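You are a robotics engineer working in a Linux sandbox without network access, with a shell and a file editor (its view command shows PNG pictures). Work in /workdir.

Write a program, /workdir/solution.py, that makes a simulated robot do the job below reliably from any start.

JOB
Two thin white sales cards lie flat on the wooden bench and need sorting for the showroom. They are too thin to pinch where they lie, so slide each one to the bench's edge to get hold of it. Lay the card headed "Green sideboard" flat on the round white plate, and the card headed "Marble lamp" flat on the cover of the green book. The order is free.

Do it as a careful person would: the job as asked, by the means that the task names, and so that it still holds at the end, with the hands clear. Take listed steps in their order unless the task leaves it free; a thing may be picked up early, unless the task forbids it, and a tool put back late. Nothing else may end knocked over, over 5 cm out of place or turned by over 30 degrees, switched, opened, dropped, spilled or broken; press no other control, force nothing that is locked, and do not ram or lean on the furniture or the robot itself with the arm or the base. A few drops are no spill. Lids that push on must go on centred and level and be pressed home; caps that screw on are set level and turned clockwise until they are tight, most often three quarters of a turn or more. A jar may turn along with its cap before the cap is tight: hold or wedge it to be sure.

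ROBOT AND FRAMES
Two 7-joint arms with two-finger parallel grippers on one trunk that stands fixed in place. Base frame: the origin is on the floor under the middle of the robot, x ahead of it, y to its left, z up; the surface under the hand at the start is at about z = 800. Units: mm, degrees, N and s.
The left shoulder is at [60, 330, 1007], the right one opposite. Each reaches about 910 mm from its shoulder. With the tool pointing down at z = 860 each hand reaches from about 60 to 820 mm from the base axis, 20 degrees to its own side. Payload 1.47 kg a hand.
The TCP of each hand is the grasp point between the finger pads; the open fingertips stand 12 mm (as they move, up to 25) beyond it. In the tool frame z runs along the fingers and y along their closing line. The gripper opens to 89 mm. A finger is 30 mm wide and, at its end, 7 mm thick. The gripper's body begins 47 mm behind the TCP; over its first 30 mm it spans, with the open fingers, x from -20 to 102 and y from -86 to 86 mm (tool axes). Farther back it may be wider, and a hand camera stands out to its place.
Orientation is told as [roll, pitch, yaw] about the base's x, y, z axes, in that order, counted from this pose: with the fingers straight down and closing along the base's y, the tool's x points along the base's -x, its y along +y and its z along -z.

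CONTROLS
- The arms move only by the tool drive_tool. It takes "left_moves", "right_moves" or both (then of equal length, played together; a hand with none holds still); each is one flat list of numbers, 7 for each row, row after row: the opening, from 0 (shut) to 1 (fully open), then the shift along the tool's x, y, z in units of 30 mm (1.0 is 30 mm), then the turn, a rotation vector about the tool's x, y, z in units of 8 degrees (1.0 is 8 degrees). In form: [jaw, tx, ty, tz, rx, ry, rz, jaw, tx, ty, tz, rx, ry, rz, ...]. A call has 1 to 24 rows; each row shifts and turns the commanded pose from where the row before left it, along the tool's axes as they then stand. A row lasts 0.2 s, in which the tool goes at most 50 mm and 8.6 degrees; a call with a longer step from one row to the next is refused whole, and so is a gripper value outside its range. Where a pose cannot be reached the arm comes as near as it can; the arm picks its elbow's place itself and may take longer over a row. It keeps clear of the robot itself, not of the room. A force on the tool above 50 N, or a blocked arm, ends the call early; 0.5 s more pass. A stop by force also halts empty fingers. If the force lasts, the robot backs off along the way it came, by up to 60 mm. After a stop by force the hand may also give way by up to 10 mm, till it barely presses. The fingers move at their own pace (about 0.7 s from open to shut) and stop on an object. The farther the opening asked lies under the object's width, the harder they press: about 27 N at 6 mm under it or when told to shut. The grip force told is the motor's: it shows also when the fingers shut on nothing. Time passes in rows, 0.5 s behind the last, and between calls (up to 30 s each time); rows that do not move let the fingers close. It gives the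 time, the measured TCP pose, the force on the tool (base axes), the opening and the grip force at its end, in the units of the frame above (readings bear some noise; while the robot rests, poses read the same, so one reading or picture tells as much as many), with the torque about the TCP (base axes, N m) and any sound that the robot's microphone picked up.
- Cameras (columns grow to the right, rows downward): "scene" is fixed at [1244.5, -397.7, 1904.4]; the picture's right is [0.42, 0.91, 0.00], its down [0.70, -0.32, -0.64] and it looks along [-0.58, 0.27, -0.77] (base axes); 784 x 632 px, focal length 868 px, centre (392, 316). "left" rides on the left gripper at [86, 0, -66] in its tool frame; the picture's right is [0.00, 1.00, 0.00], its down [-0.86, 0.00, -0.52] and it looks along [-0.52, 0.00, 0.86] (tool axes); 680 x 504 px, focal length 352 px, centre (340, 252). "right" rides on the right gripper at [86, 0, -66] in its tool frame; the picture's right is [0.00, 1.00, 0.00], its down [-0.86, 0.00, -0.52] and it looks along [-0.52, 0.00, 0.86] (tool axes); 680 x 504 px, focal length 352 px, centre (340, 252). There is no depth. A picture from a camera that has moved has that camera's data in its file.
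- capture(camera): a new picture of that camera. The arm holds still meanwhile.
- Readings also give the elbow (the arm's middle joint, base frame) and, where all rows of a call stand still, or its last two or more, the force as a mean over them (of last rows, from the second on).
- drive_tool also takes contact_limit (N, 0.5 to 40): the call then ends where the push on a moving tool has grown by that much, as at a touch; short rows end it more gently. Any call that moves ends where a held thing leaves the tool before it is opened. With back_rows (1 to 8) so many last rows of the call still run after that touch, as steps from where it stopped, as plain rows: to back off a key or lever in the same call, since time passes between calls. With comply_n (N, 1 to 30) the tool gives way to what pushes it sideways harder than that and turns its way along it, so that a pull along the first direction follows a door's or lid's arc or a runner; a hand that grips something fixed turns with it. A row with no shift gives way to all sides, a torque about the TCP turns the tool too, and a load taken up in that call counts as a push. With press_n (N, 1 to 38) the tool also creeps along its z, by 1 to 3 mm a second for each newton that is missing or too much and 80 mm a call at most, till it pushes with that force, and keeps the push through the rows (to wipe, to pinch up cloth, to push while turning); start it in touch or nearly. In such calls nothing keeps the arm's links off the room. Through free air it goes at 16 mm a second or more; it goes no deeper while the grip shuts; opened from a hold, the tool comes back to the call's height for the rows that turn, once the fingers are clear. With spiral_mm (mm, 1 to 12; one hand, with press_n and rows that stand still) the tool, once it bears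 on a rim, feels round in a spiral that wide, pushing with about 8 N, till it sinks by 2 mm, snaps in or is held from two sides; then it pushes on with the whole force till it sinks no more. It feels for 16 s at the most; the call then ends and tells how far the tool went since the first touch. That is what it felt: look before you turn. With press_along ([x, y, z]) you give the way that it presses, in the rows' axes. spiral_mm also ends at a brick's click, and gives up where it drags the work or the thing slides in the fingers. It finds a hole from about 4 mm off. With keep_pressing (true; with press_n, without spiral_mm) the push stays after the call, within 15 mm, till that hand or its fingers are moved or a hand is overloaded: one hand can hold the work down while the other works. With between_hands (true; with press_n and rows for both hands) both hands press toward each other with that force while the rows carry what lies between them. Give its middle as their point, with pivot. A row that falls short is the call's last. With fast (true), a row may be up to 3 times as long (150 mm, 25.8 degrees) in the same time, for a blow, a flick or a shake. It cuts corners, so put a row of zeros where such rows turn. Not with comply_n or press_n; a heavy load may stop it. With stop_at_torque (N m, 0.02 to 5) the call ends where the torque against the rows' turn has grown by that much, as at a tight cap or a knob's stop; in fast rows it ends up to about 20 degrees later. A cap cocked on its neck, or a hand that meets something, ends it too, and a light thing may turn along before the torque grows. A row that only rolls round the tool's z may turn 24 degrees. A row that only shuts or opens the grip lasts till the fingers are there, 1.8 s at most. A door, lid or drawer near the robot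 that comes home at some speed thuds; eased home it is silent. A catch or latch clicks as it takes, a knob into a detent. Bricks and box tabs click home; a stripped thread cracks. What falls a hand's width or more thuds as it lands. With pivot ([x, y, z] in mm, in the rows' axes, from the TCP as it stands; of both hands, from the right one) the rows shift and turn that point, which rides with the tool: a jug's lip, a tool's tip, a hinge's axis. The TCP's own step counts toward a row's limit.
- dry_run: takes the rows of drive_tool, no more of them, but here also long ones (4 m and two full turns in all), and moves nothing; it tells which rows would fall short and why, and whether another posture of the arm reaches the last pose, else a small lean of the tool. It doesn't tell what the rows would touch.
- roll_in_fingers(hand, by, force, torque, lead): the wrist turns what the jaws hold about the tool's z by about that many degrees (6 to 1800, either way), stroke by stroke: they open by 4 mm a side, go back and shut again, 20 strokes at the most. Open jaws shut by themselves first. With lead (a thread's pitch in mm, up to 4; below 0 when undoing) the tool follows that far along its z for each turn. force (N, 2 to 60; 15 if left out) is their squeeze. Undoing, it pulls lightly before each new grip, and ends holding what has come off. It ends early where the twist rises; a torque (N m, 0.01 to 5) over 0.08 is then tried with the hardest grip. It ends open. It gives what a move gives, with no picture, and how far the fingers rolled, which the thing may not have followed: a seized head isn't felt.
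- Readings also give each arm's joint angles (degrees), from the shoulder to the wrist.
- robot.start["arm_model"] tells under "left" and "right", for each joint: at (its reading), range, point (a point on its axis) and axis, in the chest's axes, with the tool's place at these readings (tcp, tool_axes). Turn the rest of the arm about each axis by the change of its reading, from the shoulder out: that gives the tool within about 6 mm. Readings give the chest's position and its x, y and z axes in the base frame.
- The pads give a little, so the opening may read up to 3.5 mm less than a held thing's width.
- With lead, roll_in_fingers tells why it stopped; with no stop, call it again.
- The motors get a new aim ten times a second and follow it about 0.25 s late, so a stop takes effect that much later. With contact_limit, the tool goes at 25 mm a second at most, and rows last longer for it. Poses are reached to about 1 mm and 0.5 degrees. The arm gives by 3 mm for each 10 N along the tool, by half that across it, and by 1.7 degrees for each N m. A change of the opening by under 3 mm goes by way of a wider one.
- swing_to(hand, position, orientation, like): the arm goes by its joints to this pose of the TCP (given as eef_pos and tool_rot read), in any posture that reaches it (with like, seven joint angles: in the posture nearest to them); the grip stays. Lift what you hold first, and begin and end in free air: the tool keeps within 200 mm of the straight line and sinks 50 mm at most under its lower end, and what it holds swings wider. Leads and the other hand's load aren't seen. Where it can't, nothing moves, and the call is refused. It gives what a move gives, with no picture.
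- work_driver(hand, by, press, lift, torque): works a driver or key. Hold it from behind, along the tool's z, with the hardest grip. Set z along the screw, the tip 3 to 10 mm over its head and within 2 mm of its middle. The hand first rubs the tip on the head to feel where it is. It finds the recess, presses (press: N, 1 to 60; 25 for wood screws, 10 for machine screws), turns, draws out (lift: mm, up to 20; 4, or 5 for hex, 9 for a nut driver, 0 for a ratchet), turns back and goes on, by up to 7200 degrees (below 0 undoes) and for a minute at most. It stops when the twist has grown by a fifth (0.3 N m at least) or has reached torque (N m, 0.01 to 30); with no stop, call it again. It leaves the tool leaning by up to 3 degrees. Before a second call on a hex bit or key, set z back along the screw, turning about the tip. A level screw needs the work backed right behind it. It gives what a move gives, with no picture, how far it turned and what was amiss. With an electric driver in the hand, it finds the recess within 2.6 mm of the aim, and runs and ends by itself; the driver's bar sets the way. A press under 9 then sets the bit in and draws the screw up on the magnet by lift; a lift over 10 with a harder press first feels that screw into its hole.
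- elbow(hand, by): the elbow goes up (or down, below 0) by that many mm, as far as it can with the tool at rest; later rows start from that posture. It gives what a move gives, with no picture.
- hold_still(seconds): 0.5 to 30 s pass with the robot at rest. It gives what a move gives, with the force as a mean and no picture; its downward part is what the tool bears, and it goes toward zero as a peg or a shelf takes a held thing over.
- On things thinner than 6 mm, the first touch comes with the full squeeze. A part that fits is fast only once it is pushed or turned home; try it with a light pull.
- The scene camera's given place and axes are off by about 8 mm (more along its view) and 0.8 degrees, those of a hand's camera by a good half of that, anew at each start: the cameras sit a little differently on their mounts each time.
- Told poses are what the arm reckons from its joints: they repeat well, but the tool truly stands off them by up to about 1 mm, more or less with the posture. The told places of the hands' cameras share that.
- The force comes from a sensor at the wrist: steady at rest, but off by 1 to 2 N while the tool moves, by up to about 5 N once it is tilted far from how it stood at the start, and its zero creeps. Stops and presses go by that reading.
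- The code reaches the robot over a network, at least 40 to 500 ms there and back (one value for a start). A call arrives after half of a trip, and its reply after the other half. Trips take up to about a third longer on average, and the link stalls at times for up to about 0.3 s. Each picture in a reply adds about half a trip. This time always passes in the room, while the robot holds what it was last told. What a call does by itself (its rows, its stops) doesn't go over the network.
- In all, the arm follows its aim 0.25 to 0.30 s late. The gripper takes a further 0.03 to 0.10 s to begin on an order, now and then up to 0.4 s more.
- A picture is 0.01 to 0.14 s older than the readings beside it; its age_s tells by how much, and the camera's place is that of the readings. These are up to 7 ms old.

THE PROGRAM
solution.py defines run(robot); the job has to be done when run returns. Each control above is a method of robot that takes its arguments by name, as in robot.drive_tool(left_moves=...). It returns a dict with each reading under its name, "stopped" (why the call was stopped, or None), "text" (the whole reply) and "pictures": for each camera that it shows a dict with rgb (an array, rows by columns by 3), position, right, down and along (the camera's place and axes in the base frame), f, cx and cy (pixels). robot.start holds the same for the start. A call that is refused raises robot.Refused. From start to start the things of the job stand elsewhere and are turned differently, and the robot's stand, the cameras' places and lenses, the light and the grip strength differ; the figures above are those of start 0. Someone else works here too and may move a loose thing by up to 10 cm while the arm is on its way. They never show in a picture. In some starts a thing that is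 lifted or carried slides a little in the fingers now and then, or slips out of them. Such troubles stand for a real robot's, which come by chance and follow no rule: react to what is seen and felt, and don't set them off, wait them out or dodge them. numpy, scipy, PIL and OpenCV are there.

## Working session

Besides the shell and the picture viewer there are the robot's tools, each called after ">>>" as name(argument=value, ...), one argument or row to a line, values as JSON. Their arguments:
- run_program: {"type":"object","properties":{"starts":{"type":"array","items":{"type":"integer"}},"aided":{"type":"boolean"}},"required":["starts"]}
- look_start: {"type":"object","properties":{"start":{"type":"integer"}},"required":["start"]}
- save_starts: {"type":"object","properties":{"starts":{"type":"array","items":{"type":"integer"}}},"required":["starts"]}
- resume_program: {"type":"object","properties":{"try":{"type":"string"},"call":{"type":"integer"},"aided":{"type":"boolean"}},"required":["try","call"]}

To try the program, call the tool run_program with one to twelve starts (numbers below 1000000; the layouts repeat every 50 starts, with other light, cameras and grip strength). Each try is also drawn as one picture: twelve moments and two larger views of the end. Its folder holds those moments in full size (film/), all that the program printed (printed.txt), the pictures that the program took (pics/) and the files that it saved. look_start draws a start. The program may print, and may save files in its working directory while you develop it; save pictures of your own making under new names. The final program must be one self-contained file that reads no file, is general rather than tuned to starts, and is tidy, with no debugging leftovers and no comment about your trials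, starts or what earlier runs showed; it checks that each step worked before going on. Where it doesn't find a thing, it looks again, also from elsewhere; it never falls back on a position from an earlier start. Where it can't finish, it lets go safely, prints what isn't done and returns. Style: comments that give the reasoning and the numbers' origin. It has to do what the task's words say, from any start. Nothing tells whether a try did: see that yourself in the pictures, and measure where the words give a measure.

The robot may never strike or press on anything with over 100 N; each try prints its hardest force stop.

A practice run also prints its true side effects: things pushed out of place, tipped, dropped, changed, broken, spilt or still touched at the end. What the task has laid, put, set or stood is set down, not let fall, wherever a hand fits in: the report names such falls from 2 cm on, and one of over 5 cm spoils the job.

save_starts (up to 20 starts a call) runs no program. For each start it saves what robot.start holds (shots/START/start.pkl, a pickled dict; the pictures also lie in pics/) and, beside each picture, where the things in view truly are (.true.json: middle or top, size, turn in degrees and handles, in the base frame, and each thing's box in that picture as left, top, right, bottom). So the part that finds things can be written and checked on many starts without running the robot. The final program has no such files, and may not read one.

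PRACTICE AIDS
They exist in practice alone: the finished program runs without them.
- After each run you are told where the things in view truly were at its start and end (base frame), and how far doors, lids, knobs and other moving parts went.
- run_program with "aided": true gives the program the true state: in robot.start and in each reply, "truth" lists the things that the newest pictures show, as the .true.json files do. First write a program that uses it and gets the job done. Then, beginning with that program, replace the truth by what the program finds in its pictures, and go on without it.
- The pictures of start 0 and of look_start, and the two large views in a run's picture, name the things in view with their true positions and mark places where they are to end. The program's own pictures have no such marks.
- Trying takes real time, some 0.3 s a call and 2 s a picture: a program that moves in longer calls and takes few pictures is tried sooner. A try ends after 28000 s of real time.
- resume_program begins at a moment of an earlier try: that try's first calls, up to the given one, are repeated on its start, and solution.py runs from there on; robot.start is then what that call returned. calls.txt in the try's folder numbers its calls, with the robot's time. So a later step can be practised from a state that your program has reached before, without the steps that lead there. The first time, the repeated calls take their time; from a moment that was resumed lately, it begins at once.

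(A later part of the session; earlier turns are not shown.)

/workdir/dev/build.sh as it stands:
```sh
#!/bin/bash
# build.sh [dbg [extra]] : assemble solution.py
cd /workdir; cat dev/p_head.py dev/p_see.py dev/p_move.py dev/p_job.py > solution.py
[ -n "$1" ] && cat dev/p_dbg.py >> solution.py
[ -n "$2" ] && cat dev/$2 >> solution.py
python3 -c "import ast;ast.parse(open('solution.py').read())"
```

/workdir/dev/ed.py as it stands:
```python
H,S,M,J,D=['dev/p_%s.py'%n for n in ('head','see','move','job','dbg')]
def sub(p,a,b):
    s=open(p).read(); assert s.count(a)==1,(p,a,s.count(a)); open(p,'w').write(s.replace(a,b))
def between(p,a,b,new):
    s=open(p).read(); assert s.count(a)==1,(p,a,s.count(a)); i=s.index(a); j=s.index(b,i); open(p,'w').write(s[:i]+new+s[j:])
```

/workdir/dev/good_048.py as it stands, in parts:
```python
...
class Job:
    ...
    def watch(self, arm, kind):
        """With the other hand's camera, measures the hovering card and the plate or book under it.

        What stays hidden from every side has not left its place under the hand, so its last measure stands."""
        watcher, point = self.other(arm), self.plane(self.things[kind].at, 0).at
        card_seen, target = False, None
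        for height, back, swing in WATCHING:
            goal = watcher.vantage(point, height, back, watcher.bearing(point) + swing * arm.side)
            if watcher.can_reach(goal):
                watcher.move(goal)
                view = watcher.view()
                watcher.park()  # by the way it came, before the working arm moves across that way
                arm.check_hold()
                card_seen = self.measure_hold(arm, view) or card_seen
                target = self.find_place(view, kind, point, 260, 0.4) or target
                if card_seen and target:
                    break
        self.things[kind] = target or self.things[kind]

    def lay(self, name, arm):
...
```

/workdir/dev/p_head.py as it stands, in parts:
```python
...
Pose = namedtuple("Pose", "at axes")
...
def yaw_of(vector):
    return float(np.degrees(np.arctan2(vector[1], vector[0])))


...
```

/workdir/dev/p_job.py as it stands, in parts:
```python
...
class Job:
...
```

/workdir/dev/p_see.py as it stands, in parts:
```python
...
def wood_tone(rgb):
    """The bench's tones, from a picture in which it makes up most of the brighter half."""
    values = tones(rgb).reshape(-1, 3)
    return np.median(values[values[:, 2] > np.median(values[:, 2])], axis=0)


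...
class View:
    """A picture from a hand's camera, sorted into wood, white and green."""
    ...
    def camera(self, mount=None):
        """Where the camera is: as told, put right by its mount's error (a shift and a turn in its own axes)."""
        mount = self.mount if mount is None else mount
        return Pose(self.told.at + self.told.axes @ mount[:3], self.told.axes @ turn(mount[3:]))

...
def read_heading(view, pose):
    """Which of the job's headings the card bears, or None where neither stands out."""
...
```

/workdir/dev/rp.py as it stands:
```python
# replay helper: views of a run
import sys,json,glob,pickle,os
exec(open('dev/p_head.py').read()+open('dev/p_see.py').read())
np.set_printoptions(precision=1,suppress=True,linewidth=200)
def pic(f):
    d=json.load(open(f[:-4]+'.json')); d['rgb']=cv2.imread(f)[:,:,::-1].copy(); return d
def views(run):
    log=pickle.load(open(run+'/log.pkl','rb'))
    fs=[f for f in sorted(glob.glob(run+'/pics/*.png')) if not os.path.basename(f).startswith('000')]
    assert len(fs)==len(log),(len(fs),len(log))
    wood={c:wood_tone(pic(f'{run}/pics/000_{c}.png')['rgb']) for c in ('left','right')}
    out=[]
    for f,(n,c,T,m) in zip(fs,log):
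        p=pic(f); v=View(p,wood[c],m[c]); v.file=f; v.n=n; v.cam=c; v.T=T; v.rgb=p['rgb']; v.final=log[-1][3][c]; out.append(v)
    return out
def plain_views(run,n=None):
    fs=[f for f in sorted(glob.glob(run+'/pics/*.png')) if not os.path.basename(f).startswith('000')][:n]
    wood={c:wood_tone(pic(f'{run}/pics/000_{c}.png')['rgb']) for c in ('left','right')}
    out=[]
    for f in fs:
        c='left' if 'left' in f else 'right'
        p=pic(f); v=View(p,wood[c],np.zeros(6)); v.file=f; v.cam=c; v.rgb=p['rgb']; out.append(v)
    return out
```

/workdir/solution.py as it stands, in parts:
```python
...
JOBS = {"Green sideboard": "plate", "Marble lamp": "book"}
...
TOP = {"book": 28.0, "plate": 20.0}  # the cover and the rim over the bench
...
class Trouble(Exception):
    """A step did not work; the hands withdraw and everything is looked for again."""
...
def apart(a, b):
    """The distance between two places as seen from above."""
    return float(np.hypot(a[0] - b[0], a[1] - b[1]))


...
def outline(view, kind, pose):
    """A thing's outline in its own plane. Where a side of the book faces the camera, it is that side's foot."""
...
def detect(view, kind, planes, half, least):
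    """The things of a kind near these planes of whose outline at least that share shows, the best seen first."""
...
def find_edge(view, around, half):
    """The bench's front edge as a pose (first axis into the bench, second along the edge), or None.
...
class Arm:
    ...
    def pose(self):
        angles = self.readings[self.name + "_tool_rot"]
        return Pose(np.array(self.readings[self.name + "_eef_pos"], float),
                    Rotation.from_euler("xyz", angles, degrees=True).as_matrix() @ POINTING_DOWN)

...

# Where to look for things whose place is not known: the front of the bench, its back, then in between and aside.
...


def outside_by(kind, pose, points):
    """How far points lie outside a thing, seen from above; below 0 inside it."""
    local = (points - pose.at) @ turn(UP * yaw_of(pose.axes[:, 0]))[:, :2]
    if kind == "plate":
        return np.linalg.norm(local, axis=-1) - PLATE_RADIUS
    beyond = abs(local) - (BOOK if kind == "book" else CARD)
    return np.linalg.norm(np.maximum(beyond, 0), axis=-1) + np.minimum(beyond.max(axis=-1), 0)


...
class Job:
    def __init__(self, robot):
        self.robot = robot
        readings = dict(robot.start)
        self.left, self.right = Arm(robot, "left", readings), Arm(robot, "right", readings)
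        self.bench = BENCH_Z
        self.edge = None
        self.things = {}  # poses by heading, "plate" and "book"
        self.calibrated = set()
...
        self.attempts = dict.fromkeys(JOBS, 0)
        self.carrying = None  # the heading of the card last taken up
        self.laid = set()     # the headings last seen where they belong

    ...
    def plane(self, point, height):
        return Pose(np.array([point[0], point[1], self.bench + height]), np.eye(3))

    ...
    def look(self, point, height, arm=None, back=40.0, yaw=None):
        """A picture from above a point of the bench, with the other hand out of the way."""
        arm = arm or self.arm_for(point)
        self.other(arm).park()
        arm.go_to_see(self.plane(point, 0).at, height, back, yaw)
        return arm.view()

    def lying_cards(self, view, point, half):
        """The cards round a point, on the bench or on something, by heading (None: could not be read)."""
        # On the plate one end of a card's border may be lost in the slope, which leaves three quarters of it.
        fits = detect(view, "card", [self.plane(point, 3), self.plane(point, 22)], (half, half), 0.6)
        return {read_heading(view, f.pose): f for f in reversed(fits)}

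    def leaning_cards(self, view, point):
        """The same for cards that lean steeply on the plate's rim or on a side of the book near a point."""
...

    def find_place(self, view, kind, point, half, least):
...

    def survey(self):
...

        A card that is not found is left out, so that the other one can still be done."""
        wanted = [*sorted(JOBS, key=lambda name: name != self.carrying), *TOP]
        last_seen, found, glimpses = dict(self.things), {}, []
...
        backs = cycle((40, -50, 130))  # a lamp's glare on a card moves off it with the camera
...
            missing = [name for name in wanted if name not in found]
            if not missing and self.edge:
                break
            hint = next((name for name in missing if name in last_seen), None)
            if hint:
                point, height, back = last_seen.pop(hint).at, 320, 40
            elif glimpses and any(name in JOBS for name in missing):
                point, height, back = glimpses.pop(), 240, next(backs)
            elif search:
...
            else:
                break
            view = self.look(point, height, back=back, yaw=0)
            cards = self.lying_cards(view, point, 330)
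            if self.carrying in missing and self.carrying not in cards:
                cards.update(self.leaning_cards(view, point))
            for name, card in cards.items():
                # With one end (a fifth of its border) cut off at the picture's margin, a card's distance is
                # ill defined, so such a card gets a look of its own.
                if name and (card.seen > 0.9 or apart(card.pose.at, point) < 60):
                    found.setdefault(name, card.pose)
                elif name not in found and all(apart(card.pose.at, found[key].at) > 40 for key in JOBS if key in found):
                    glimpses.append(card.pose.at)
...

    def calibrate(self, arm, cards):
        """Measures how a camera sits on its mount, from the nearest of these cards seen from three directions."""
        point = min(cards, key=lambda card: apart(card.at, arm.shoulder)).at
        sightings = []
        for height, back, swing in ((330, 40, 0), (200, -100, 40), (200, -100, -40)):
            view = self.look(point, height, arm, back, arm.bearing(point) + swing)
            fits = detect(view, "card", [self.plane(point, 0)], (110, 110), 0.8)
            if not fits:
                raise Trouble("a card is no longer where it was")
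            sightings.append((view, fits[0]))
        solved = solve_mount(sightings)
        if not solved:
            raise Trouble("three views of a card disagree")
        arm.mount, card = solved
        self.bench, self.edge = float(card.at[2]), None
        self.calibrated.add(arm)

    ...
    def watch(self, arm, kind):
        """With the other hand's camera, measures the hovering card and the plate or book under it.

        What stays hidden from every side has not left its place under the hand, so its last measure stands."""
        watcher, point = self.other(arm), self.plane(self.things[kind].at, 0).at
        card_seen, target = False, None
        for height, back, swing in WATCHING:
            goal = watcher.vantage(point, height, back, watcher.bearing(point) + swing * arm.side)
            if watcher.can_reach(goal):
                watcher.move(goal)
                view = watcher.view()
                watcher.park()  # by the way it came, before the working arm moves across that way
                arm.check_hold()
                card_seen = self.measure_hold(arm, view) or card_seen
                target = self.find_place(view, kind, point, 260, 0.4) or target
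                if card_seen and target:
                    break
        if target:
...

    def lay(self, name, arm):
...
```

```bash
cd /workdir; python3 - <<'E'
exec(open('dev/ed.py').read())
between(J,"# Where to look for things whose place is not known","def outside_by",
'''# Where to look for things whose place is not known: the front of the bench, its back, then in between and aside.
SEARCH_POINTS = [(420, 150), (420, -150), (700, 230), (700, -130), (450, 330), (450, -330), (440, 20),
                 (700, 40), (700, 400), (700, -330), (540, 150), (540, -150)]
SEARCH_SHIFTS = [(0, 0), (-30, 70), (40, -70)]  # each search is made from other places than the one before
FARTHEST_IN = 620.0  # a searching camera stays this near, clear of the cabinet, and is tilted to see farther


''')
sub(J,"""        self.calibrated = set()
""","""        self.calibrated = set()
        self.search_shifts = cycle(SEARCH_SHIFTS)
""")
between(J,"    def find_place(self","    def calibrate(self",
'''    def find_place(self, view, kind, point, half, least):
        """The fit of the plate or the book round a point, or None."""
        return next(iter(detect(view, kind, [self.plane(point, TOP[kind])], (half, half), least)), None)

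    def survey(self):
        """Looks for everything anew: where it was last seen, then where it was glimpsed, then all over.

        A card that is not found is left out, so that the other one can still be done."""
        wanted = [*sorted(JOBS, key=lambda name: name != self.carrying), *TOP]
        last_seen, found, glimpses = dict(self.things), {}, []
        search = list(np.add(SEARCH_POINTS, next(self.search_shifts)))
        backs = cycle((40, -50, 130))  # a lamp's glare on a card moves off it with the camera
        for _ in range(len(search) + 12):
            missing = [name for name in wanted if name not in found]
            if not missing and self.edge:
                break
            hint = next((name for name in missing if name in last_seen), None)
            if hint:
                point, height, back = last_seen.pop(hint).at, 320, 40
            elif glimpses and any(name in JOBS for name in missing):
                point, height, back = glimpses.pop(), 240, next(backs)
            elif search:
                point = search.pop(0)
                height, back = 340, max(40, point[0] - FARTHEST_IN)
            else:
                break
            view = self.look(point, height, back=back, yaw=0)
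            cards = self.lying_cards(view, point, 330)
            if self.carrying in missing and self.carrying not in cards:
                cards.update(self.leaning_cards(view, point))
            for name, card in cards.items():
                # With one end (a fifth of its border) cut off at the picture's margin, a card's distance is
                # ill defined, so such a card gets a look of its own.
                if name and (card.seen > 0.9 or apart(card.pose.at, point) < 60):
                    found.setdefault(name, card.pose)
                elif name not in found and all(apart(card.pose.at, found[key].at) > 40 for key in JOBS if key in found):
                    glimpses.append(card.pose.at)
            for kind in TOP.keys() - found.keys():
                # The floor beside the bench can pass for nearly half of the book's outline. A little more gets a look
                # of its own, where half is proof enough: a card or the cabinet may hide the rest.
                thing = self.find_place(view, kind, point, 330, 0.5)
                if thing and (thing.seen > 0.7 or kind == hint and apart(thing.pose.at, point) < 60):
                    found[kind] = thing.pose
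                elif thing:
                    last_seen.setdefault(kind, thing.pose)
            self.edge = self.edge or find_edge(view, self.plane((point[0] - 80, point[1]), 0), (160, 280))
        lost = [kind for kind in TOP if kind not in found] + ["bench's edge"] * (not self.edge)
        self.things = {**self.things, **found} if lost else found
        if lost:
            raise Trouble("not found: the " + ", the ".join(lost))

''')
sub(J,"""        self.things[kind] = target or self.things[kind]
""","""        if target:
            self.things[kind] = target.pose
""")
E
grep -n "find_place" dev/p_*.py dev/x_*.py; dev/build.sh; awk 'length>120{print FILENAME": "FNR": "length}' solution.py
```

```text
dev/p_job.py:100:    def find_place(self, view, kind, point, half, least):
dev/p_job.py:140:                thing = self.find_place(view, kind, point, 330, 0.5)
dev/p_job.py:509:                target = self.find_place(view, kind, point, 260, 0.4) or target
```

```bash
cd /workdir; python3 - <<'E'
exec(open('dev/ed.py').read())
between(J,"                # The floor beside the bench can pass","            self.edge = self.edge or find_edge",
'''                # A card may hide part of the outline; right where the thing was, half of it is proof enough. Elsewhere
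                # the floor beside the bench can match that much, and a thing that is cut off gets a look of its own.
                thing = self.find_place(view, kind, point, 330, 0.5)
                if thing and (thing.seen > 0.7 or kind == hint and apart(thing.pose.at, point) < 60):
                    found[kind] = thing.pose
                elif thing and thing.seen > 0.58:
                    last_seen.setdefault(kind, thing.pose)
''')
E
cat > dev/x_blind.py <<'E'

# test: the plate is hidden from the first three surveys, so that every shifted search point is visited
_fp=Job.find_place; _sv=Job.survey; _N=[0]
def _survey(self):
    _N[0]+=1
    return _sv(self)
def _find(self,view,kind,point,half,least):
    r=_fp(self,view,kind,point,half,least)
    if _N[0]<=3:
        if r: print('      saw',kind,np.round(point[:2]),r.pose.at,round(float(r.seen),2))
        if kind=='plate': return None
    return r
Job.survey=_survey; Job.find_place=_find
E
dev/build.sh dbg x_blind.py; awk 'length>120{print FILENAME": "FNR": "length}' dev/p_job.py
```

```text
(no output)
```

>>> run_program(
  starts=[78,80],
)

```text
start 78: the program ran to its end; ended at 538 s after 338 calls; force stops 0; side effects: none; picture: runs/049_start78/film.png
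truly, at the start (base frame, mm): sideboard sales card middle [469.0, 262.0, 800.0], turned -101.0 degrees; side plate middle [794.0, 144.0, 810.0], turned -151.0 degrees; lamp sales card middle [519.0, -119.0, 800.0], turned 142.0 degrees; dark linen book middle [736.0, -121.0, 814.0], turned 164.0 degrees
truly, at the end (base frame, mm): sideboard sales card middle [793.0, 143.0, 809.0], turned -79.0 degrees; side plate middle [794.0, 144.0, 810.0], turned -151.0 degrees; lamp sales card middle [732.0, -120.0, 828.0], turned 138.0 degrees; dark linen book middle [736.0, -121.0, 814.0], turned 164.0 degrees
truly, parts that move: kitchen scale tare button slides from 0 (shut) to 2 (open) mm: -0 at the start, -0 to -0 on the way, -0 at the end; left cabinet door turns from 0 (shut) to 100 (open) degrees: 0 at the start, 0 to 0 on the way, 0 at the end; ink pad lid turns from 0 (shut) to 175 (open) degrees: -0 at the start, -0 to -0 on the way, -0 at the end; right cabinet door turns from 0 (shut) to 100 (open) degrees: 0 at the start, 0 to 0 on the way, 0 at the end
[ 736.  -120.6  824.6] y164 t0.0 | edge [369.8  15.6 800.2] -0.3
> withdraw
    [338] t=537.8 drive r [388.9, -380.0, 1148.7] F=[0.5, 0.5, -0.3] w=88.8 q=[44, -54, -29, 128, -30, 82, 21] el=[-75, -493, 1216] 
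"Green sideboard" lies on the plate.
"Marble lamp" lies on the book.

start 80: the program ran to its end; ended at 580 s after 328 calls; force stops 0; side effects: none; picture: runs/049_start80/film.png
truly, at the start (base frame, mm): sideboard sales card middle [321.0, 15.0, 800.0], turned -91.0 degrees; side plate middle [575.0, 57.0, 810.0], turned -52.0 degrees; lamp sales card middle [319.0, -148.0, 800.0], turned -57.0 degrees; dark linen book middle [530.0, -201.0, 814.0], turned -16.0 degrees; right cabinet door middle [806.0, -165.0, 1000.0], turned to 0.0 degrees (shut 0.0, open 100.0); kitchen scale tare button middle [579.0, -515.0, 819.0], slid to -0.0 (shut 0.0, open 2.0); left cabinet door middle [806.0, 65.0, 1000.0], turned to 0.0 degrees (shut 0.0, open 100.0); kitchen scale middle [665.0, -460.0, 809.0], turned -90.0 degrees
truly, at the end (base frame, mm): sideboard sales card middle [574.0, 57.0, 808.0], turned -83.0 degrees; side plate middle [575.0, 57.0, 810.0], turned -52.0 degrees; lamp sales card middle [531.0, -202.0, 828.0], turned -106.0 degrees; dark linen book middle [530.0, -201.0, 814.0], turned -16.0 degrees; kitchen scale tare button middle [579.0, -515.0, 819.0], slid to -0.0 (shut 0.0, open 2.0); kitchen scale middle [665.0, -460.0, 809.0], turned -90.0 degrees
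truly, parts that move: right cabinet door turns from 0 (shut) to 100 (open) degrees: 0 at the start, 0 to 0 on the way, 0 at the end; kitchen scale tare button slides from 0 (shut) to 2 (open) mm: -0 at the start, -0 to -0 on the way, -0 at the end; left cabinet door turns from 0 (shut) to 100 (open) degrees: 0 at the start, 0 to 0 on the way, 0 at the end; ink pad lid turns from 0 (shut) to 175 (open) degrees: -0 at the start, -0 to -0 on the way, -0 at the end
te [573.7  57.6 820.7] y-0 t0.0 | edge [ 269.9 -109.8  800.7] -0.0
> withdraw
    [328] t=579.4 drive l [389.9, 379.5, 1149.5] F=[-0.6, 0.1, 0.2] w=89.0 q=[41, -52, -28, 127, -28, 82, 19] el=[-78, 480, 1224] 
"Green sideboard" lies on the plate.
"Marble lamp" lies on the book.
```

```bash
cd /workdir; for r in runs/049_start78 runs/049_start80; do echo == $r; grep -E "saw |Looking|dry:|= survey|= watch" $r/printed.txt | cut -c1-220; done; echo; for s in 26 27 30; do cat runs/048_start$s/printed.txt; done
```

```text
== runs/049_start78
      saw plate [700 230] [794.  144.  812.3] 1.0
      saw plate [ 700 -130] [786.8 134.5 817.5] 0.7
      saw book [ 700 -130] [ 731.5 -126.5  819.4] 1.0
      saw plate [700  40] [794.2 141.7 813.6] 0.96
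      saw plate [700 400] [793.8 147.1 813.7] 0.77
Looking again: not found: the plate
      saw plate [ 731. -126.] [787.7 134.7 817.9] 0.59
      saw book [ 731. -126.] [ 730.8 -126.7  821.1] 1.0
      saw plate [670 300] [792.5 144.6 813. ] 0.71
      saw plate [670 -60] [787.2 135.8 817.1] 0.72
      saw plate [670 110] [792.9 142.6 812.2] 0.71
Looking again: not found: the plate
      saw plate [ 731. -127.] [787.8 134.7 818.2] 0.58
      saw book [ 731. -127.] [ 730.9 -126.8  821.2] 1.0
      saw plate [740 160] [795.9 143.  812.2] 0.97
      saw plate [ 740 -200] [788.  132.7 818.2] 0.51
      saw plate [740 -30] [788.  135.8 818.1] 1.0
      saw plate [740 330] [795.4 145.8 814.3] 1.0
Looking again: not found: the plate
= survey Green [470.2 261.6 791.6] y79 t2.1 | Marbl [ 514.1 -124.7  797.6] y142 t2.2 | book [ 730.9 -126.9  821.4] y164 t0.0 | plate [794.5 142.5 813. ] y1 t0.0 | edge [369.5 146.9 800. ] -0.2
= survey Green [469.3 261.6 799.5] y79 t2.2 | Marbl [ 518.8 -119.   801.6] y142 t2.6 | book [ 735.4 -120.9  824.2] y164 t0.0 | plate [793.5 142.8 820.2] y-1 t0.0 | edge [368.6 195.4 800.2] -0.2
= watch book [ 735.1 -122.4  823.9] y164 t0.0
= survey Marbl [ 731.4 -120.4  829.3] y138 t1.7 | book [ 736.3 -120.8  824. ] y164 t0.0 | Green [469.7 261.5 799.9] y79 t1.8 | plate [793.7 142.5 820.2] y1 t0.0 | edge [ 368.6 -169.2  800.2] -0.2
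= watch plate [792.3 145.4 820.2] y-1 t0.0
= survey Green [792.1 141.5 807.9] y101 t2.6 | plate [793.1 142.2 820.1] y-2 t0.0 | Marbl [ 732.4 -120.2  829. ] y138 t2.2 | book [ 736.  -120.6  824.6] y164 t0.0 | edge [369.8  15.6 800.2] -0.3
== runs/049_start80
      saw plate [420 150] [577.1  55.9 820. ] 0.56
      saw plate [ 420 -150] [568.3  57.3 819.5] 0.5
      saw plate [700 230] [575.5  56.9 820. ] 0.85
      saw plate [ 700 -130] [571.3  56.4 819.7] 0.79
      saw book [ 450 -330] [ 527.8 -190.2  819.1] 0.89
      saw plate [440  20] [576.   56.7 821.6] 0.62
      saw plate [700  40] [576.4  56.6 820. ] 1.0
      saw plate [540 150] [575.7  57.3 823.5] 1.0
      saw plate [ 540 -150] [569.5  57.3 819.9] 0.93
Looking again: not found: the plate
      saw plate [ 528. -190.] [569.5  56.6 819.2] 0.63
      saw book [ 528. -190.] [ 526.  -198.9  822.4] 1.0
      saw plate [390 -80] [568.   58.4 820. ] 0.51
      saw plate [670 300] [576.2  58.3 822.4] 0.56
      saw plate [670 -60] [570.9  57.6 819.7] 0.88
      saw plate [410  90] [577.   56.  820.1] 0.53
      saw plate [670 110] [576.4  57.  821.1] 0.91
      saw plate [510 220] [575.9  56.2 821.4] 1.0
      saw plate [510 -80] [569.2  58.  819.5] 1.0
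Looking again: not found: the plate
      saw plate [ 526. -199.] [569.2  56.5 819.1] 0.62
      saw book [ 526. -199.] [ 525.7 -199.   822.3] 1.0
      saw plate [460  80] [576.8  56.3 820. ] 0.69
      saw plate [740 160] [576.3  57.5 821.2] 0.82
      saw plate [490 260] [575.6  56.2 822. ] 0.73
      saw plate [480 -50] [569.2  58.4 819.4] 0.82
      saw plate [740 -30] [571.9  58.  819.3] 0.76
      saw plate [580  80] [576.1  56.8 822.5] 1.0
      saw plate [ 580 -220] [569.9  56.1 819.6] 0.62
Looking again: not found: the plate
= survey Green [321.8  15.  803.2] y89 t3.3 | Marbl [ 319.7 -146.1  805.7] y123 t0.4 | book [ 525.9 -199.2  822.3] y165 t0.0 | plate [576.   56.6 820. ] y1 t0.0 | edge [269.7 102.5 800. ] -0.2
= survey Green [319.9  15.5 801.6] y89 t2.7 | Marbl [ 318.  -145.4  803. ] y123 t0.9 | book [ 530.5 -200.5  824.6] y165 t0.0 | plate [573.6  57.4 820.7] y1 t0.0 | edge [267.7  13.8 800.7] -0.0
= watch plate [575.7  57.4 820.7] y-0 t0.0
= survey Green [573.1  57.5 809.7] y97 t1.2 | plate [573.7  57.4 820.7] y-11 t0.0 | Marbl [ 319.2 -147.4  801.9] y124 t2.0 | book [ 530.5 -200.4  824.5] y165 t0.0 | edge [267.2  97.7 800.7] -0.0
= watch book [ 530.5 -202.8  823.2] y165 t0.0
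= survey Marbl [ 532.9 -194.7  828.4] y74 t1.5 | book [ 530.6 -200.2  824.6] y165 t0.0 | Green [573.1  57.5 809.5] y97 t0.7 | plate [573.7  57.4 820.7] y-2 t0.0 | edge [ 269.9 -109.8  800.7] -0.0
= survey Marbl [ 531.7 -200.8  829.1] y74 t2.4 | book [ 530.5 -200.3  824.6] y165 t0.0 | Green [573.1  57.7 809.6] y97 t0.8 | plate [573.7  57.6 820.7] y-0 t0.0 | edge [ 269.9 -109.8  800.7] -0.0

Looking again: a card is no longer where it was
Looking again: "Green sideboard" is not under the fingertips
"Green sideboard" lies on the plate.
"Marble lamp" lies on the book.
Looking again: "Green sideboard" is not under the fingertips
"Green sideboard" lies on the plate.
"Marble lamp" lies on the book.
Looking again: "Green sideboard" is no longer at the edge
"Green sideboard" lies on the plate.
"Marble lamp" lies on the book.
```

View /workdir/runs/049_start78/film.png

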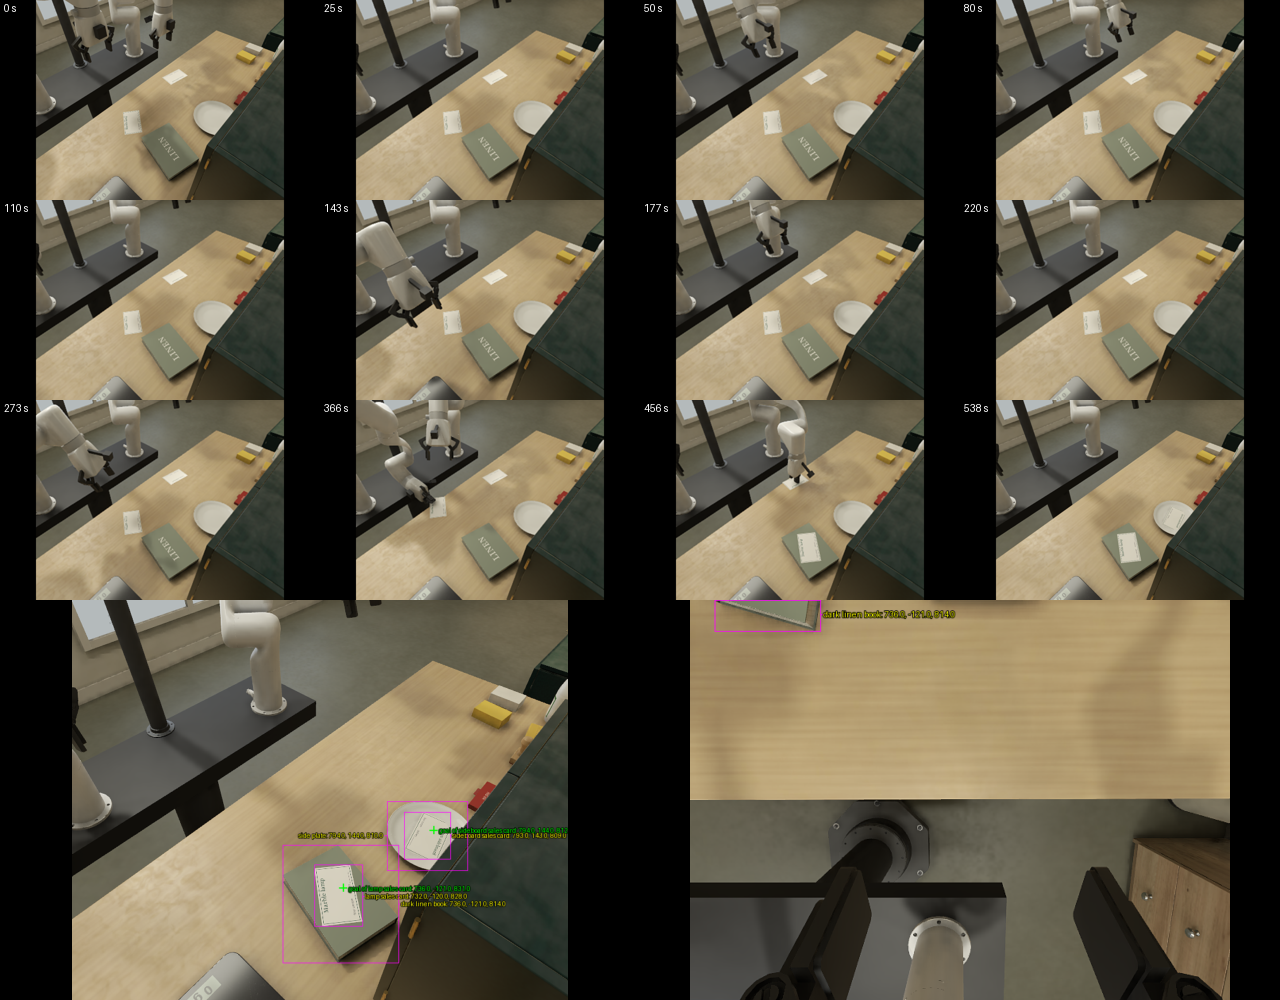

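View /workdir/runs/048_start31/film.png

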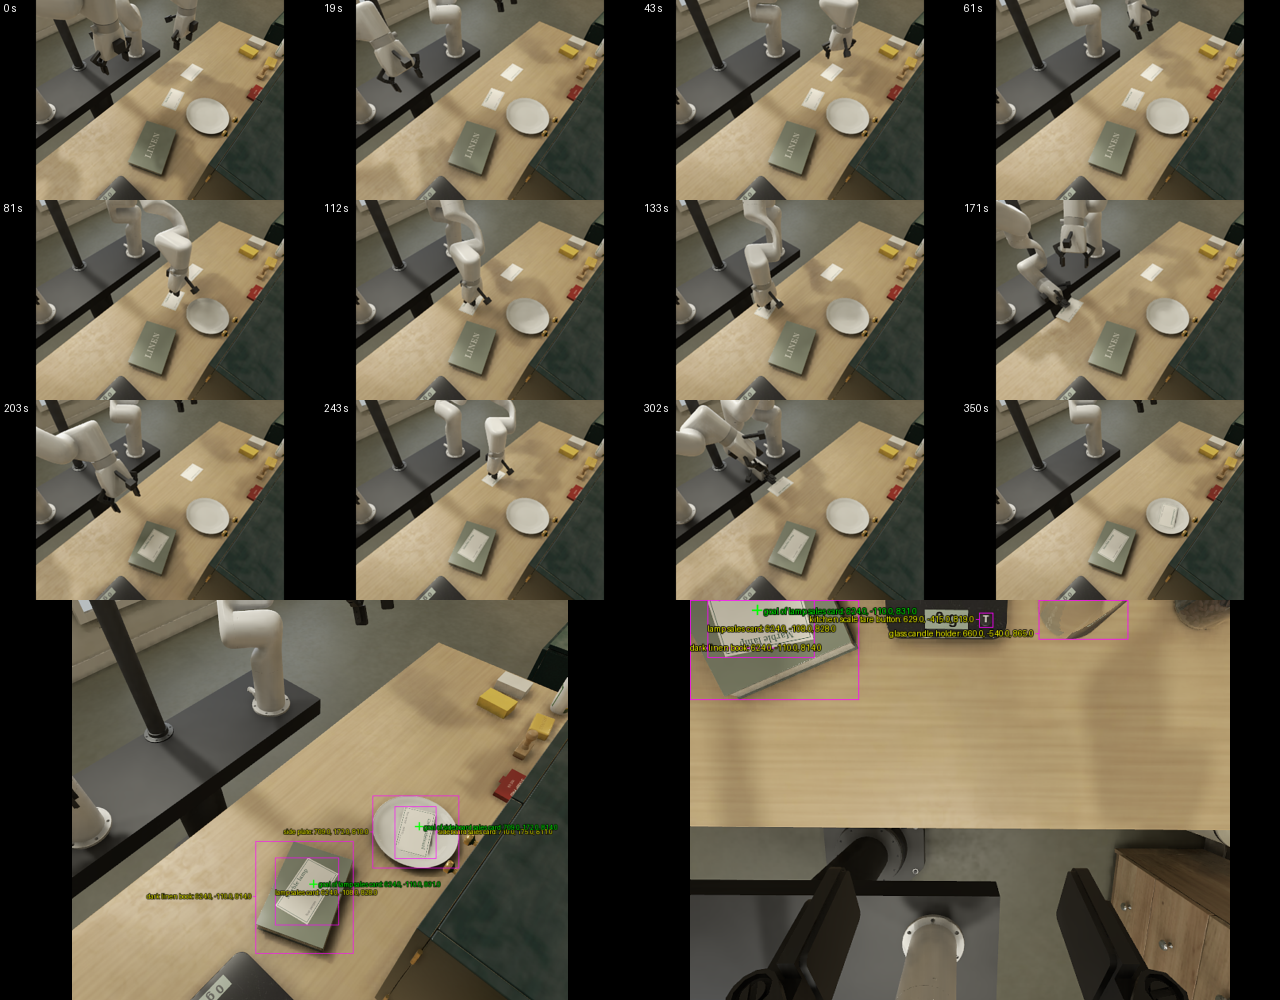

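```bash
cd /workdir; cat > dev/t_track.py <<'E'
exec(open('dev/rp.py').read())
from multiprocessing import Pool
cv2.setNumThreads(1)
def one(a):
    run,i=a; v=VS[run][i]; c=v.camera(); d=c.axes[:,2]
    p=c.at+d*(800-c.at[2])/d[2]
    fs=detect(v,'card',[Pose(np.array([p[0],p[1],803.]),np.eye(3))],(260,260),0.55)
    return f"{v.file[-13:]} cam {c.at.round()} "+' | '.join(f"{str(read_heading(v,f.pose))[:5]} {f.pose.at.round()} y{yaw_of(f.pose.axes[:,0]):.0f} s{f.seen:.2f}" for f in fs)
VS={r:plain_views(r) for r in sys.argv[1:]}
with Pool(2) as p:
    for r in VS:
        print(r); print('\n'.join(p.map(one,[(r,i) for i in range(len(VS[r]))])))
E
timeout 550 python3 dev/t_track.py runs/048_start26 runs/048_start30
```

```text
runs/048_start26
/009_left.png cam [ 379.  151. 1141.] Green [415. 179. 810.] y2 s1.00
014_right.png cam [ 380. -149. 1140.] Marbl [ 487. -316.  805.] y11 s1.00
/019_left.png cam [ 620.  230. 1141.] Green [418. 179. 814.] y2 s0.74
024_right.png cam [ 621. -130. 1139.] 
/029_left.png cam [ 379.  194. 1130.] Green [415. 181. 811.] y2 s1.00
/033_left.png cam [ 510.  209. 1001.] Green [422. 179. 812.] y2 s0.94
/036_left.png cam [ 460.   89. 1000.] Green [419. 179. 810.] y2 s1.00
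/041_left.png cam [ 376.  178. 1120.] Green [416. 179. 810.] y2 s1.00
046_right.png cam [ 448. -315. 1120.] Marbl [ 488. -317.  807.] y11 s1.00
050_right.png cam [ 692. -165. 1120.] 
/055_left.png cam [ 653.  102. 1121.] 
/058_left.png cam [ 379.  196. 1130.] Green [415. 181. 810.] y2 s1.00
/062_left.png cam [ 512.  209. 1000.] Green [422. 179. 811.] y2 s0.94
/065_left.png cam [ 460.   89. 1000.] Green [419. 180. 810.] y2 s1.00
071_right.png cam [ 448. -317. 1131.] Marbl [ 487. -317.  807.] y11 s1.00
075_right.png cam [ 563. -250. 1001.] Marbl [ 486. -315.  803.] y11 s1.00
078_right.png cam [ 566. -380. 1000.] Marbl [ 490. -322.  803.] y10 s1.00
/083_left.png cam [ 376.  178. 1120.] Green [416. 179. 811.] y2 s1.00
088_right.png cam [ 447. -316. 1121.] Marbl [ 487. -317.  807.] y11 s1.00
092_right.png cam [ 691. -165. 1120.] 
/097_left.png cam [ 654.  104. 1120.] 
/100_left.png cam [ 418.  122. 1079.] Green [417. 179. 809.] y2 s1.00
/103_left.png cam [ 421.  182. 1021.] Green [417. 179. 810.] y2 s1.00
/107_left.png cam [519. 181. 890.] None [451. 137. 801.] y5 s0.55
/113_left.png cam [ 381.  180. 1119.] Green [457. 145. 811.] y4 s1.00
118_right.png cam [ 444. -319. 1121.] Marbl [ 487. -317.  807.] y11 s1.00
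121_right.png cam [ 686. -169. 1120.] 
/126_left.png cam [ 659.  105. 1119.] 
/129_left.png cam [ 417.  105. 1080.] Green [458. 145. 810.] y5 s1.00
/133_left.png cam [ 463.  147. 1020.] Green [459. 145. 810.] y4 s1.00
/136_left.png cam [561. 147. 891.] None [459. 149. 800.] y4 s0.65
/141_left.png cam [499. 104. 890.] None [400.  98. 801.] y3 s0.67
152_right.png cam [ 386.   44. 1132.] Green [405. 110. 806.] y4 s1.00
157_right.png cam [ 386.   44. 1132.] None [467. 124. 817.] y4 s0.65
164_right.png cam [ 629.   22. 1262.] 
/176_left.png cam [ 601.   89. 1120.] None [685. 102. 820.] y18 s0.81
180_right.png cam [ 444. -320. 1120.] Marbl [ 487. -317.  807.] y11 s1.00
184_right.png cam [ 684. -168. 1121.] 
187_right.png cam [ 418. -121. 1082.] Marbl [ 487. -317.  803.] y10 s1.00
190_right.png cam [ 484. -320. 1020.] Marbl [ 488. -318.  805.] y10 s1.00
194_right.png cam [ 582. -320.  891.] Marbl [ 490. -319.  802.] y10 s0.76
200_right.png cam [ 550. -246.  891.] Marbl [ 460. -246.  802.] y11 s0.77
206_right.png cam [ 518. -174.  891.] Marbl [ 429. -174.  802.] y11 s0.78
210_right.png cam [ 498. -119.  891.] Marbl [ 409. -121.  802.] y11 s0.78
/222_left.png cam [ 387.  -60. 1132.] Marbl [ 397. -119.  808.] y12 s1.00
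/227_left.png cam [ 387.  -60. 1132.] None [ 458. -128.  824.] y11 s0.63
/234_left.png cam [ 659.  -83. 1261.] Green [690. 106. 825.] y18 s0.67 | None [ 723. -180.  817.] y150 s0.66
246_right.png cam [ 640. -122. 1121.] Green [701. 106. 818.] y18 s0.78 | None [ 734. -172.  800.] y144 s0.65
/250_left.png cam [ 655.  106. 1121.] Green [692. 104. 820.] y18 s0.79
runs/048_start30
/009_left.png cam [ 382.  152. 1142.] Green [322.  16. 803.] y89 s0.89
/013_left.png cam [ 283.   17. 1040.] Marbl [ 319. -146.  803.] y123 s1.00 | Green [320.  15. 801.] y89 s1.00
018_right.png cam [ 381. -151. 1142.] Marbl [ 319. -145.  805.] y123 s1.00 | Green [322.  15. 806.] y88 s0.93
/023_left.png cam [ 620.  231. 1141.] 
028_right.png cam [ 622. -130. 1138.] 
/033_left.png cam [ 294.   47. 1129.] Green [320.  16. 802.] y89 s1.00 | Marbl [ 319. -145.  802.] y123 s0.87
/036_left.png cam [ 421.   -2. 1000.] Green [320.  15. 801.] y89 s1.00 | Marbl [ 321. -146.  803.] y124 s0.69
/040_left.png cam [ 319.  -84. 1000.] Green [320.  17. 803.] y89 s1.00
045_right.png cam [ 287. -169. 1131.] Marbl [ 317. -148.  806.] y123 s1.00 | Green [320.  13. 808.] y88 s1.00
049_right.png cam [ 346.  -50. 1001.] Marbl [ 318. -149.  806.] y123 s1.00
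052_right.png cam [ 420. -154. 1002.] Marbl [ 320. -146.  806.] y123 s0.92 | Green [323.  15. 805.] y89 s0.81
/057_left.png cam [ 281.   17. 1122.] Marbl [ 319. -146.  803.] y123 s1.00 | Green [321.  16. 802.] y89 s1.00
062_right.png cam [ 490. -200. 1122.] Marbl [ 320. -146.  805.] y123 s0.96
/067_left.png cam [ 536.   60. 1123.] Green [322.  14. 801.] y89 s0.64
/071_left.png cam [ 319.   88. 1081.] Green [321.  16. 803.] y89 s1.00 | Marbl [ 320. -145.  803.] y124 s0.67
/074_left.png cam [ 320.   17. 1022.] Green [320.  15. 801.] y89 s1.00 | Marbl [ 319. -146.  802.] y123 s0.79
/078_left.png cam [419.  16. 890.] Green [320.  14. 800.] y89 s0.87
/085_left.png cam [384.  88. 891.] Green [288.  82. 801.] y89 s0.88
/089_left.png cam [380.  93. 890.] Green [283.  87. 800.] y89 s0.88
100_right.png cam [ 296.   22. 1134.] Green [324.  40. 806.] y88 s1.00 | None [ 316. -147.  809.] y123 s0.58
/110_left.png cam [ 243.   89. 1124.] Green [326.  43. 802.] y89 s1.00 | Marbl [ 319. -144.  804.] y123 s1.00
115_right.png cam [ 492. -203. 1123.] Marbl [ 320. -146.  805.] y123 s0.94
/120_left.png cam [ 534.   58. 1122.] Green [327.  41. 800.] y89 s0.76
124_right.png cam [ 322. -104. 1082.] Marbl [ 318. -146.  806.] y123 s1.00 | Green [326.  42. 807.] y88 s1.00
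127_right.png cam [ 321. -145. 1022.] Marbl [ 317. -145.  805.] y123 s1.00 | Green [326.  42. 806.] y88 s0.62
131_right.png cam [ 420. -149.  892.] Marbl [ 319. -145.  805.] y123 s0.82
136_right.png cam [ 387. -106.  892.] Marbl [ 288. -103.  805.] y123 s0.82
/146_left.png cam [ 297.  -36. 1134.] Marbl [ 287. -105.  802.] y124 s1.00 | Green [325.  42. 802.] y89 s0.95
/152_left.png cam [ 297.  -36. 1134.] Green [325.  42. 802.] y89 s0.95 | None [ 328. -112.  804.] y124 s0.56
/159_left.png cam [ 481. -102. 1262.] Marbl [ 528. -202.  866.] y78 s0.87
171_right.png cam [ 450. -161. 1124.] None [ 535. -204.  801.] y74 s0.67
/176_left.png cam [ 288.   45. 1123.] Green [326.  42. 801.] y89 s1.00
/179_left.png cam [ 533.   59. 1123.] Green [327.  41. 800.] y89 s0.67
/182_left.png cam [ 322.  105. 1083.] Green [326.  43. 803.] y89 s1.00
/185_left.png cam [ 328.   45. 1022.] Green [326.  42. 802.] y89 s1.00
/189_left.png cam [425.  44. 890.] Green [326.  41. 800.] y89 s0.87
/193_left.png cam [384. 105. 891.] Green [288.  99. 800.] y89 s0.88
/197_left.png cam [379. 109. 891.] Green [284. 104. 800.] y89 s0.88
208_right.png cam [ 298.   38. 1134.] Green [283. 102. 807.] y89 s1.00
213_right.png cam [ 298.   38. 1134.] None [326. 103. 800.] y89 s0.66
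220_right.png cam [ 507.  -29. 1263.] None [589.  60. 798.] y95 s0.71 | None [ 532. -194.  829.] y75 s0.65
/232_left.png cam [ 503.   54. 1122.] Green [575.  57. 814.] y96 s0.79
236_right.png cam [ 495. -197. 1121.] None [ 530. -200.  801.] y74 s0.65
```

```bash
cd /workdir; python3 - <<'E'
import glob,re,numpy as np
np.set_printoptions(precision=1,suppress=True,linewidth=200)
R={}
for f in sorted(glob.glob('runs/0*/printed.txt')):
    s=f.split('start')[1].split('/')[0]
    m=re.findall(r'= calibrate (\[.*?\]) bench ([\d.]+)',open(f).read())
    for i,(a,b) in enumerate(m[:2]): R[s,i]=eval(a)+[float(b)]
A=np.array(list(R.values())); print(len(A)); print('sd',A.std(0)); print('min',A.min(0)); print('max',A.max(0)); print(np.sort(A[:,2]))
E
cat > dev/t_mount.py <<'E'
exec(open('dev/rp.py').read())
from multiprocessing import Pool
cv2.setNumThreads(1)
# (run, file, true card xy)
C=[('048_start26','036_left',(422,181)),('048_start26','033_left',(422,181)),('048_start26','075_right',(484,-321)),('048_start26','009_left',(422,181)),('048_start26','014_right',(484,-321)),
   ('048_start30','036_left',(321,15)),('048_start30','049_right',(319,-148)),('048_start30','018_right',(319,-148)),('048_start28','009_left',(469,262)),('048_start28','014_right',(519,-119))]
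def one(c):
    run,f,xy=c; cam=f.split('_')[1]
    wood=wood_tone(pic(f'runs/{run}/pics/000_{cam}.png')['rgb'])
    v=View(pic(f'runs/{run}/pics/{f}.png'),wood,np.zeros(6))
    best=max((x for z in (790,800,810) for x in detect(v,'card',[Pose(np.array([*xy,z],float),np.eye(3))],(110,110),0.5)),key=lambda x:x.seen)
    z0=best.pose.at[2]; s=''
    for dz in range(-24,25,3):
        fs=detect(v,'card',[Pose(np.array([*xy,z0+dz],float),np.eye(3))],(110,110),0.8)
        s+='#' if fs else '.'
    return f'{run} {f} h={v.camera().at[2]-800:.0f} z={z0:.0f} {s}'
with Pool(2) as p: print('\n'.join(p.map(one,C)))
E
python3 dev/t_mount.py
```

```text
64
sd [2.5 2.6 4.8 0.2 0.3 0.1 0.7]
min [ -5.6  -7.   -8.6  -0.6  -0.6  -0.1 798.7]
max [  7.6   4.5  13.8   0.5   0.9   0.2 802.1]
[-8.6 -7.8 -7.3 -6.7 -5.2 -5.2 -4.6 -3.6 -3.5 -3.4 -3.1 -2.7 -2.3 -2.  -1.8 -1.6 -1.1 -0.8 -0.2  0.   0.3  1.1  1.4  1.5  1.5  1.9  2.2  2.3  2.4  2.5  2.7  2.8  2.9  3.   3.   3.2  3.3  3.4  3.5
  3.6  3.7  3.9  4.   4.   4.2  4.4  4.6  4.7  4.7  5.3  5.8  5.8  6.2  6.4  7.   7.2  7.3  7.5  7.9  9.7  9.9 11.2 11.9 13.8]
048_start26 036_left h=200 z=810 ....#############
048_start26 033_left h=201 z=811 ....############.
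048_start26 075_right h=201 z=803 ....###########..
048_start26 009_left h=341 z=810 ..###############
048_start26 014_right h=340 z=805 .################
048_start30 036_left h=200 z=801 ...############..
048_start30 049_right h=201 z=806 ....###########.#
048_start30 018_right h=342 z=805 .################
048_start28 009_left h=340 z=812 #################
048_start28 014_right h=340 z=807 #################
```

```bash
cd /workdir; python3 - <<'E'
exec(open('dev/ed.py').read())
sub(J,"""        sightings = []
        for height, back, swing in""","""        # From 200 mm a card is found some 12 mm to either side of a plane; a camera may be off by more than that.
        planes = [self.plane(point, height) for height in (-10, 10)]
        sightings = []
        for height, back, swing in""")
sub(J,"""fits = detect(view, "card", [self.plane(point, 0)], (110, 110), 0.8)""","""fits = detect(view, "card", planes, (110, 110), 0.8)""")
E
dev/build.sh; awk 'length>120{print FILENAME": "FNR": "length}' solution.py; tail -15 solution.py
```

```text
                    return


def run(robot):
    job = Job(robot)
    job.work()
    try:
        job.withdraw()
    except (Trouble, robot.Refused) as trouble:
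        print("The hands could not be parked:", trouble)
    for name, kind in JOBS.items():
        if name in job.laid:
            print(f'"{name}" lies on the {kind}.')
        else:
            print(f'NOT DONE: "{name}" was not seen lying flat on the {kind}.')
```

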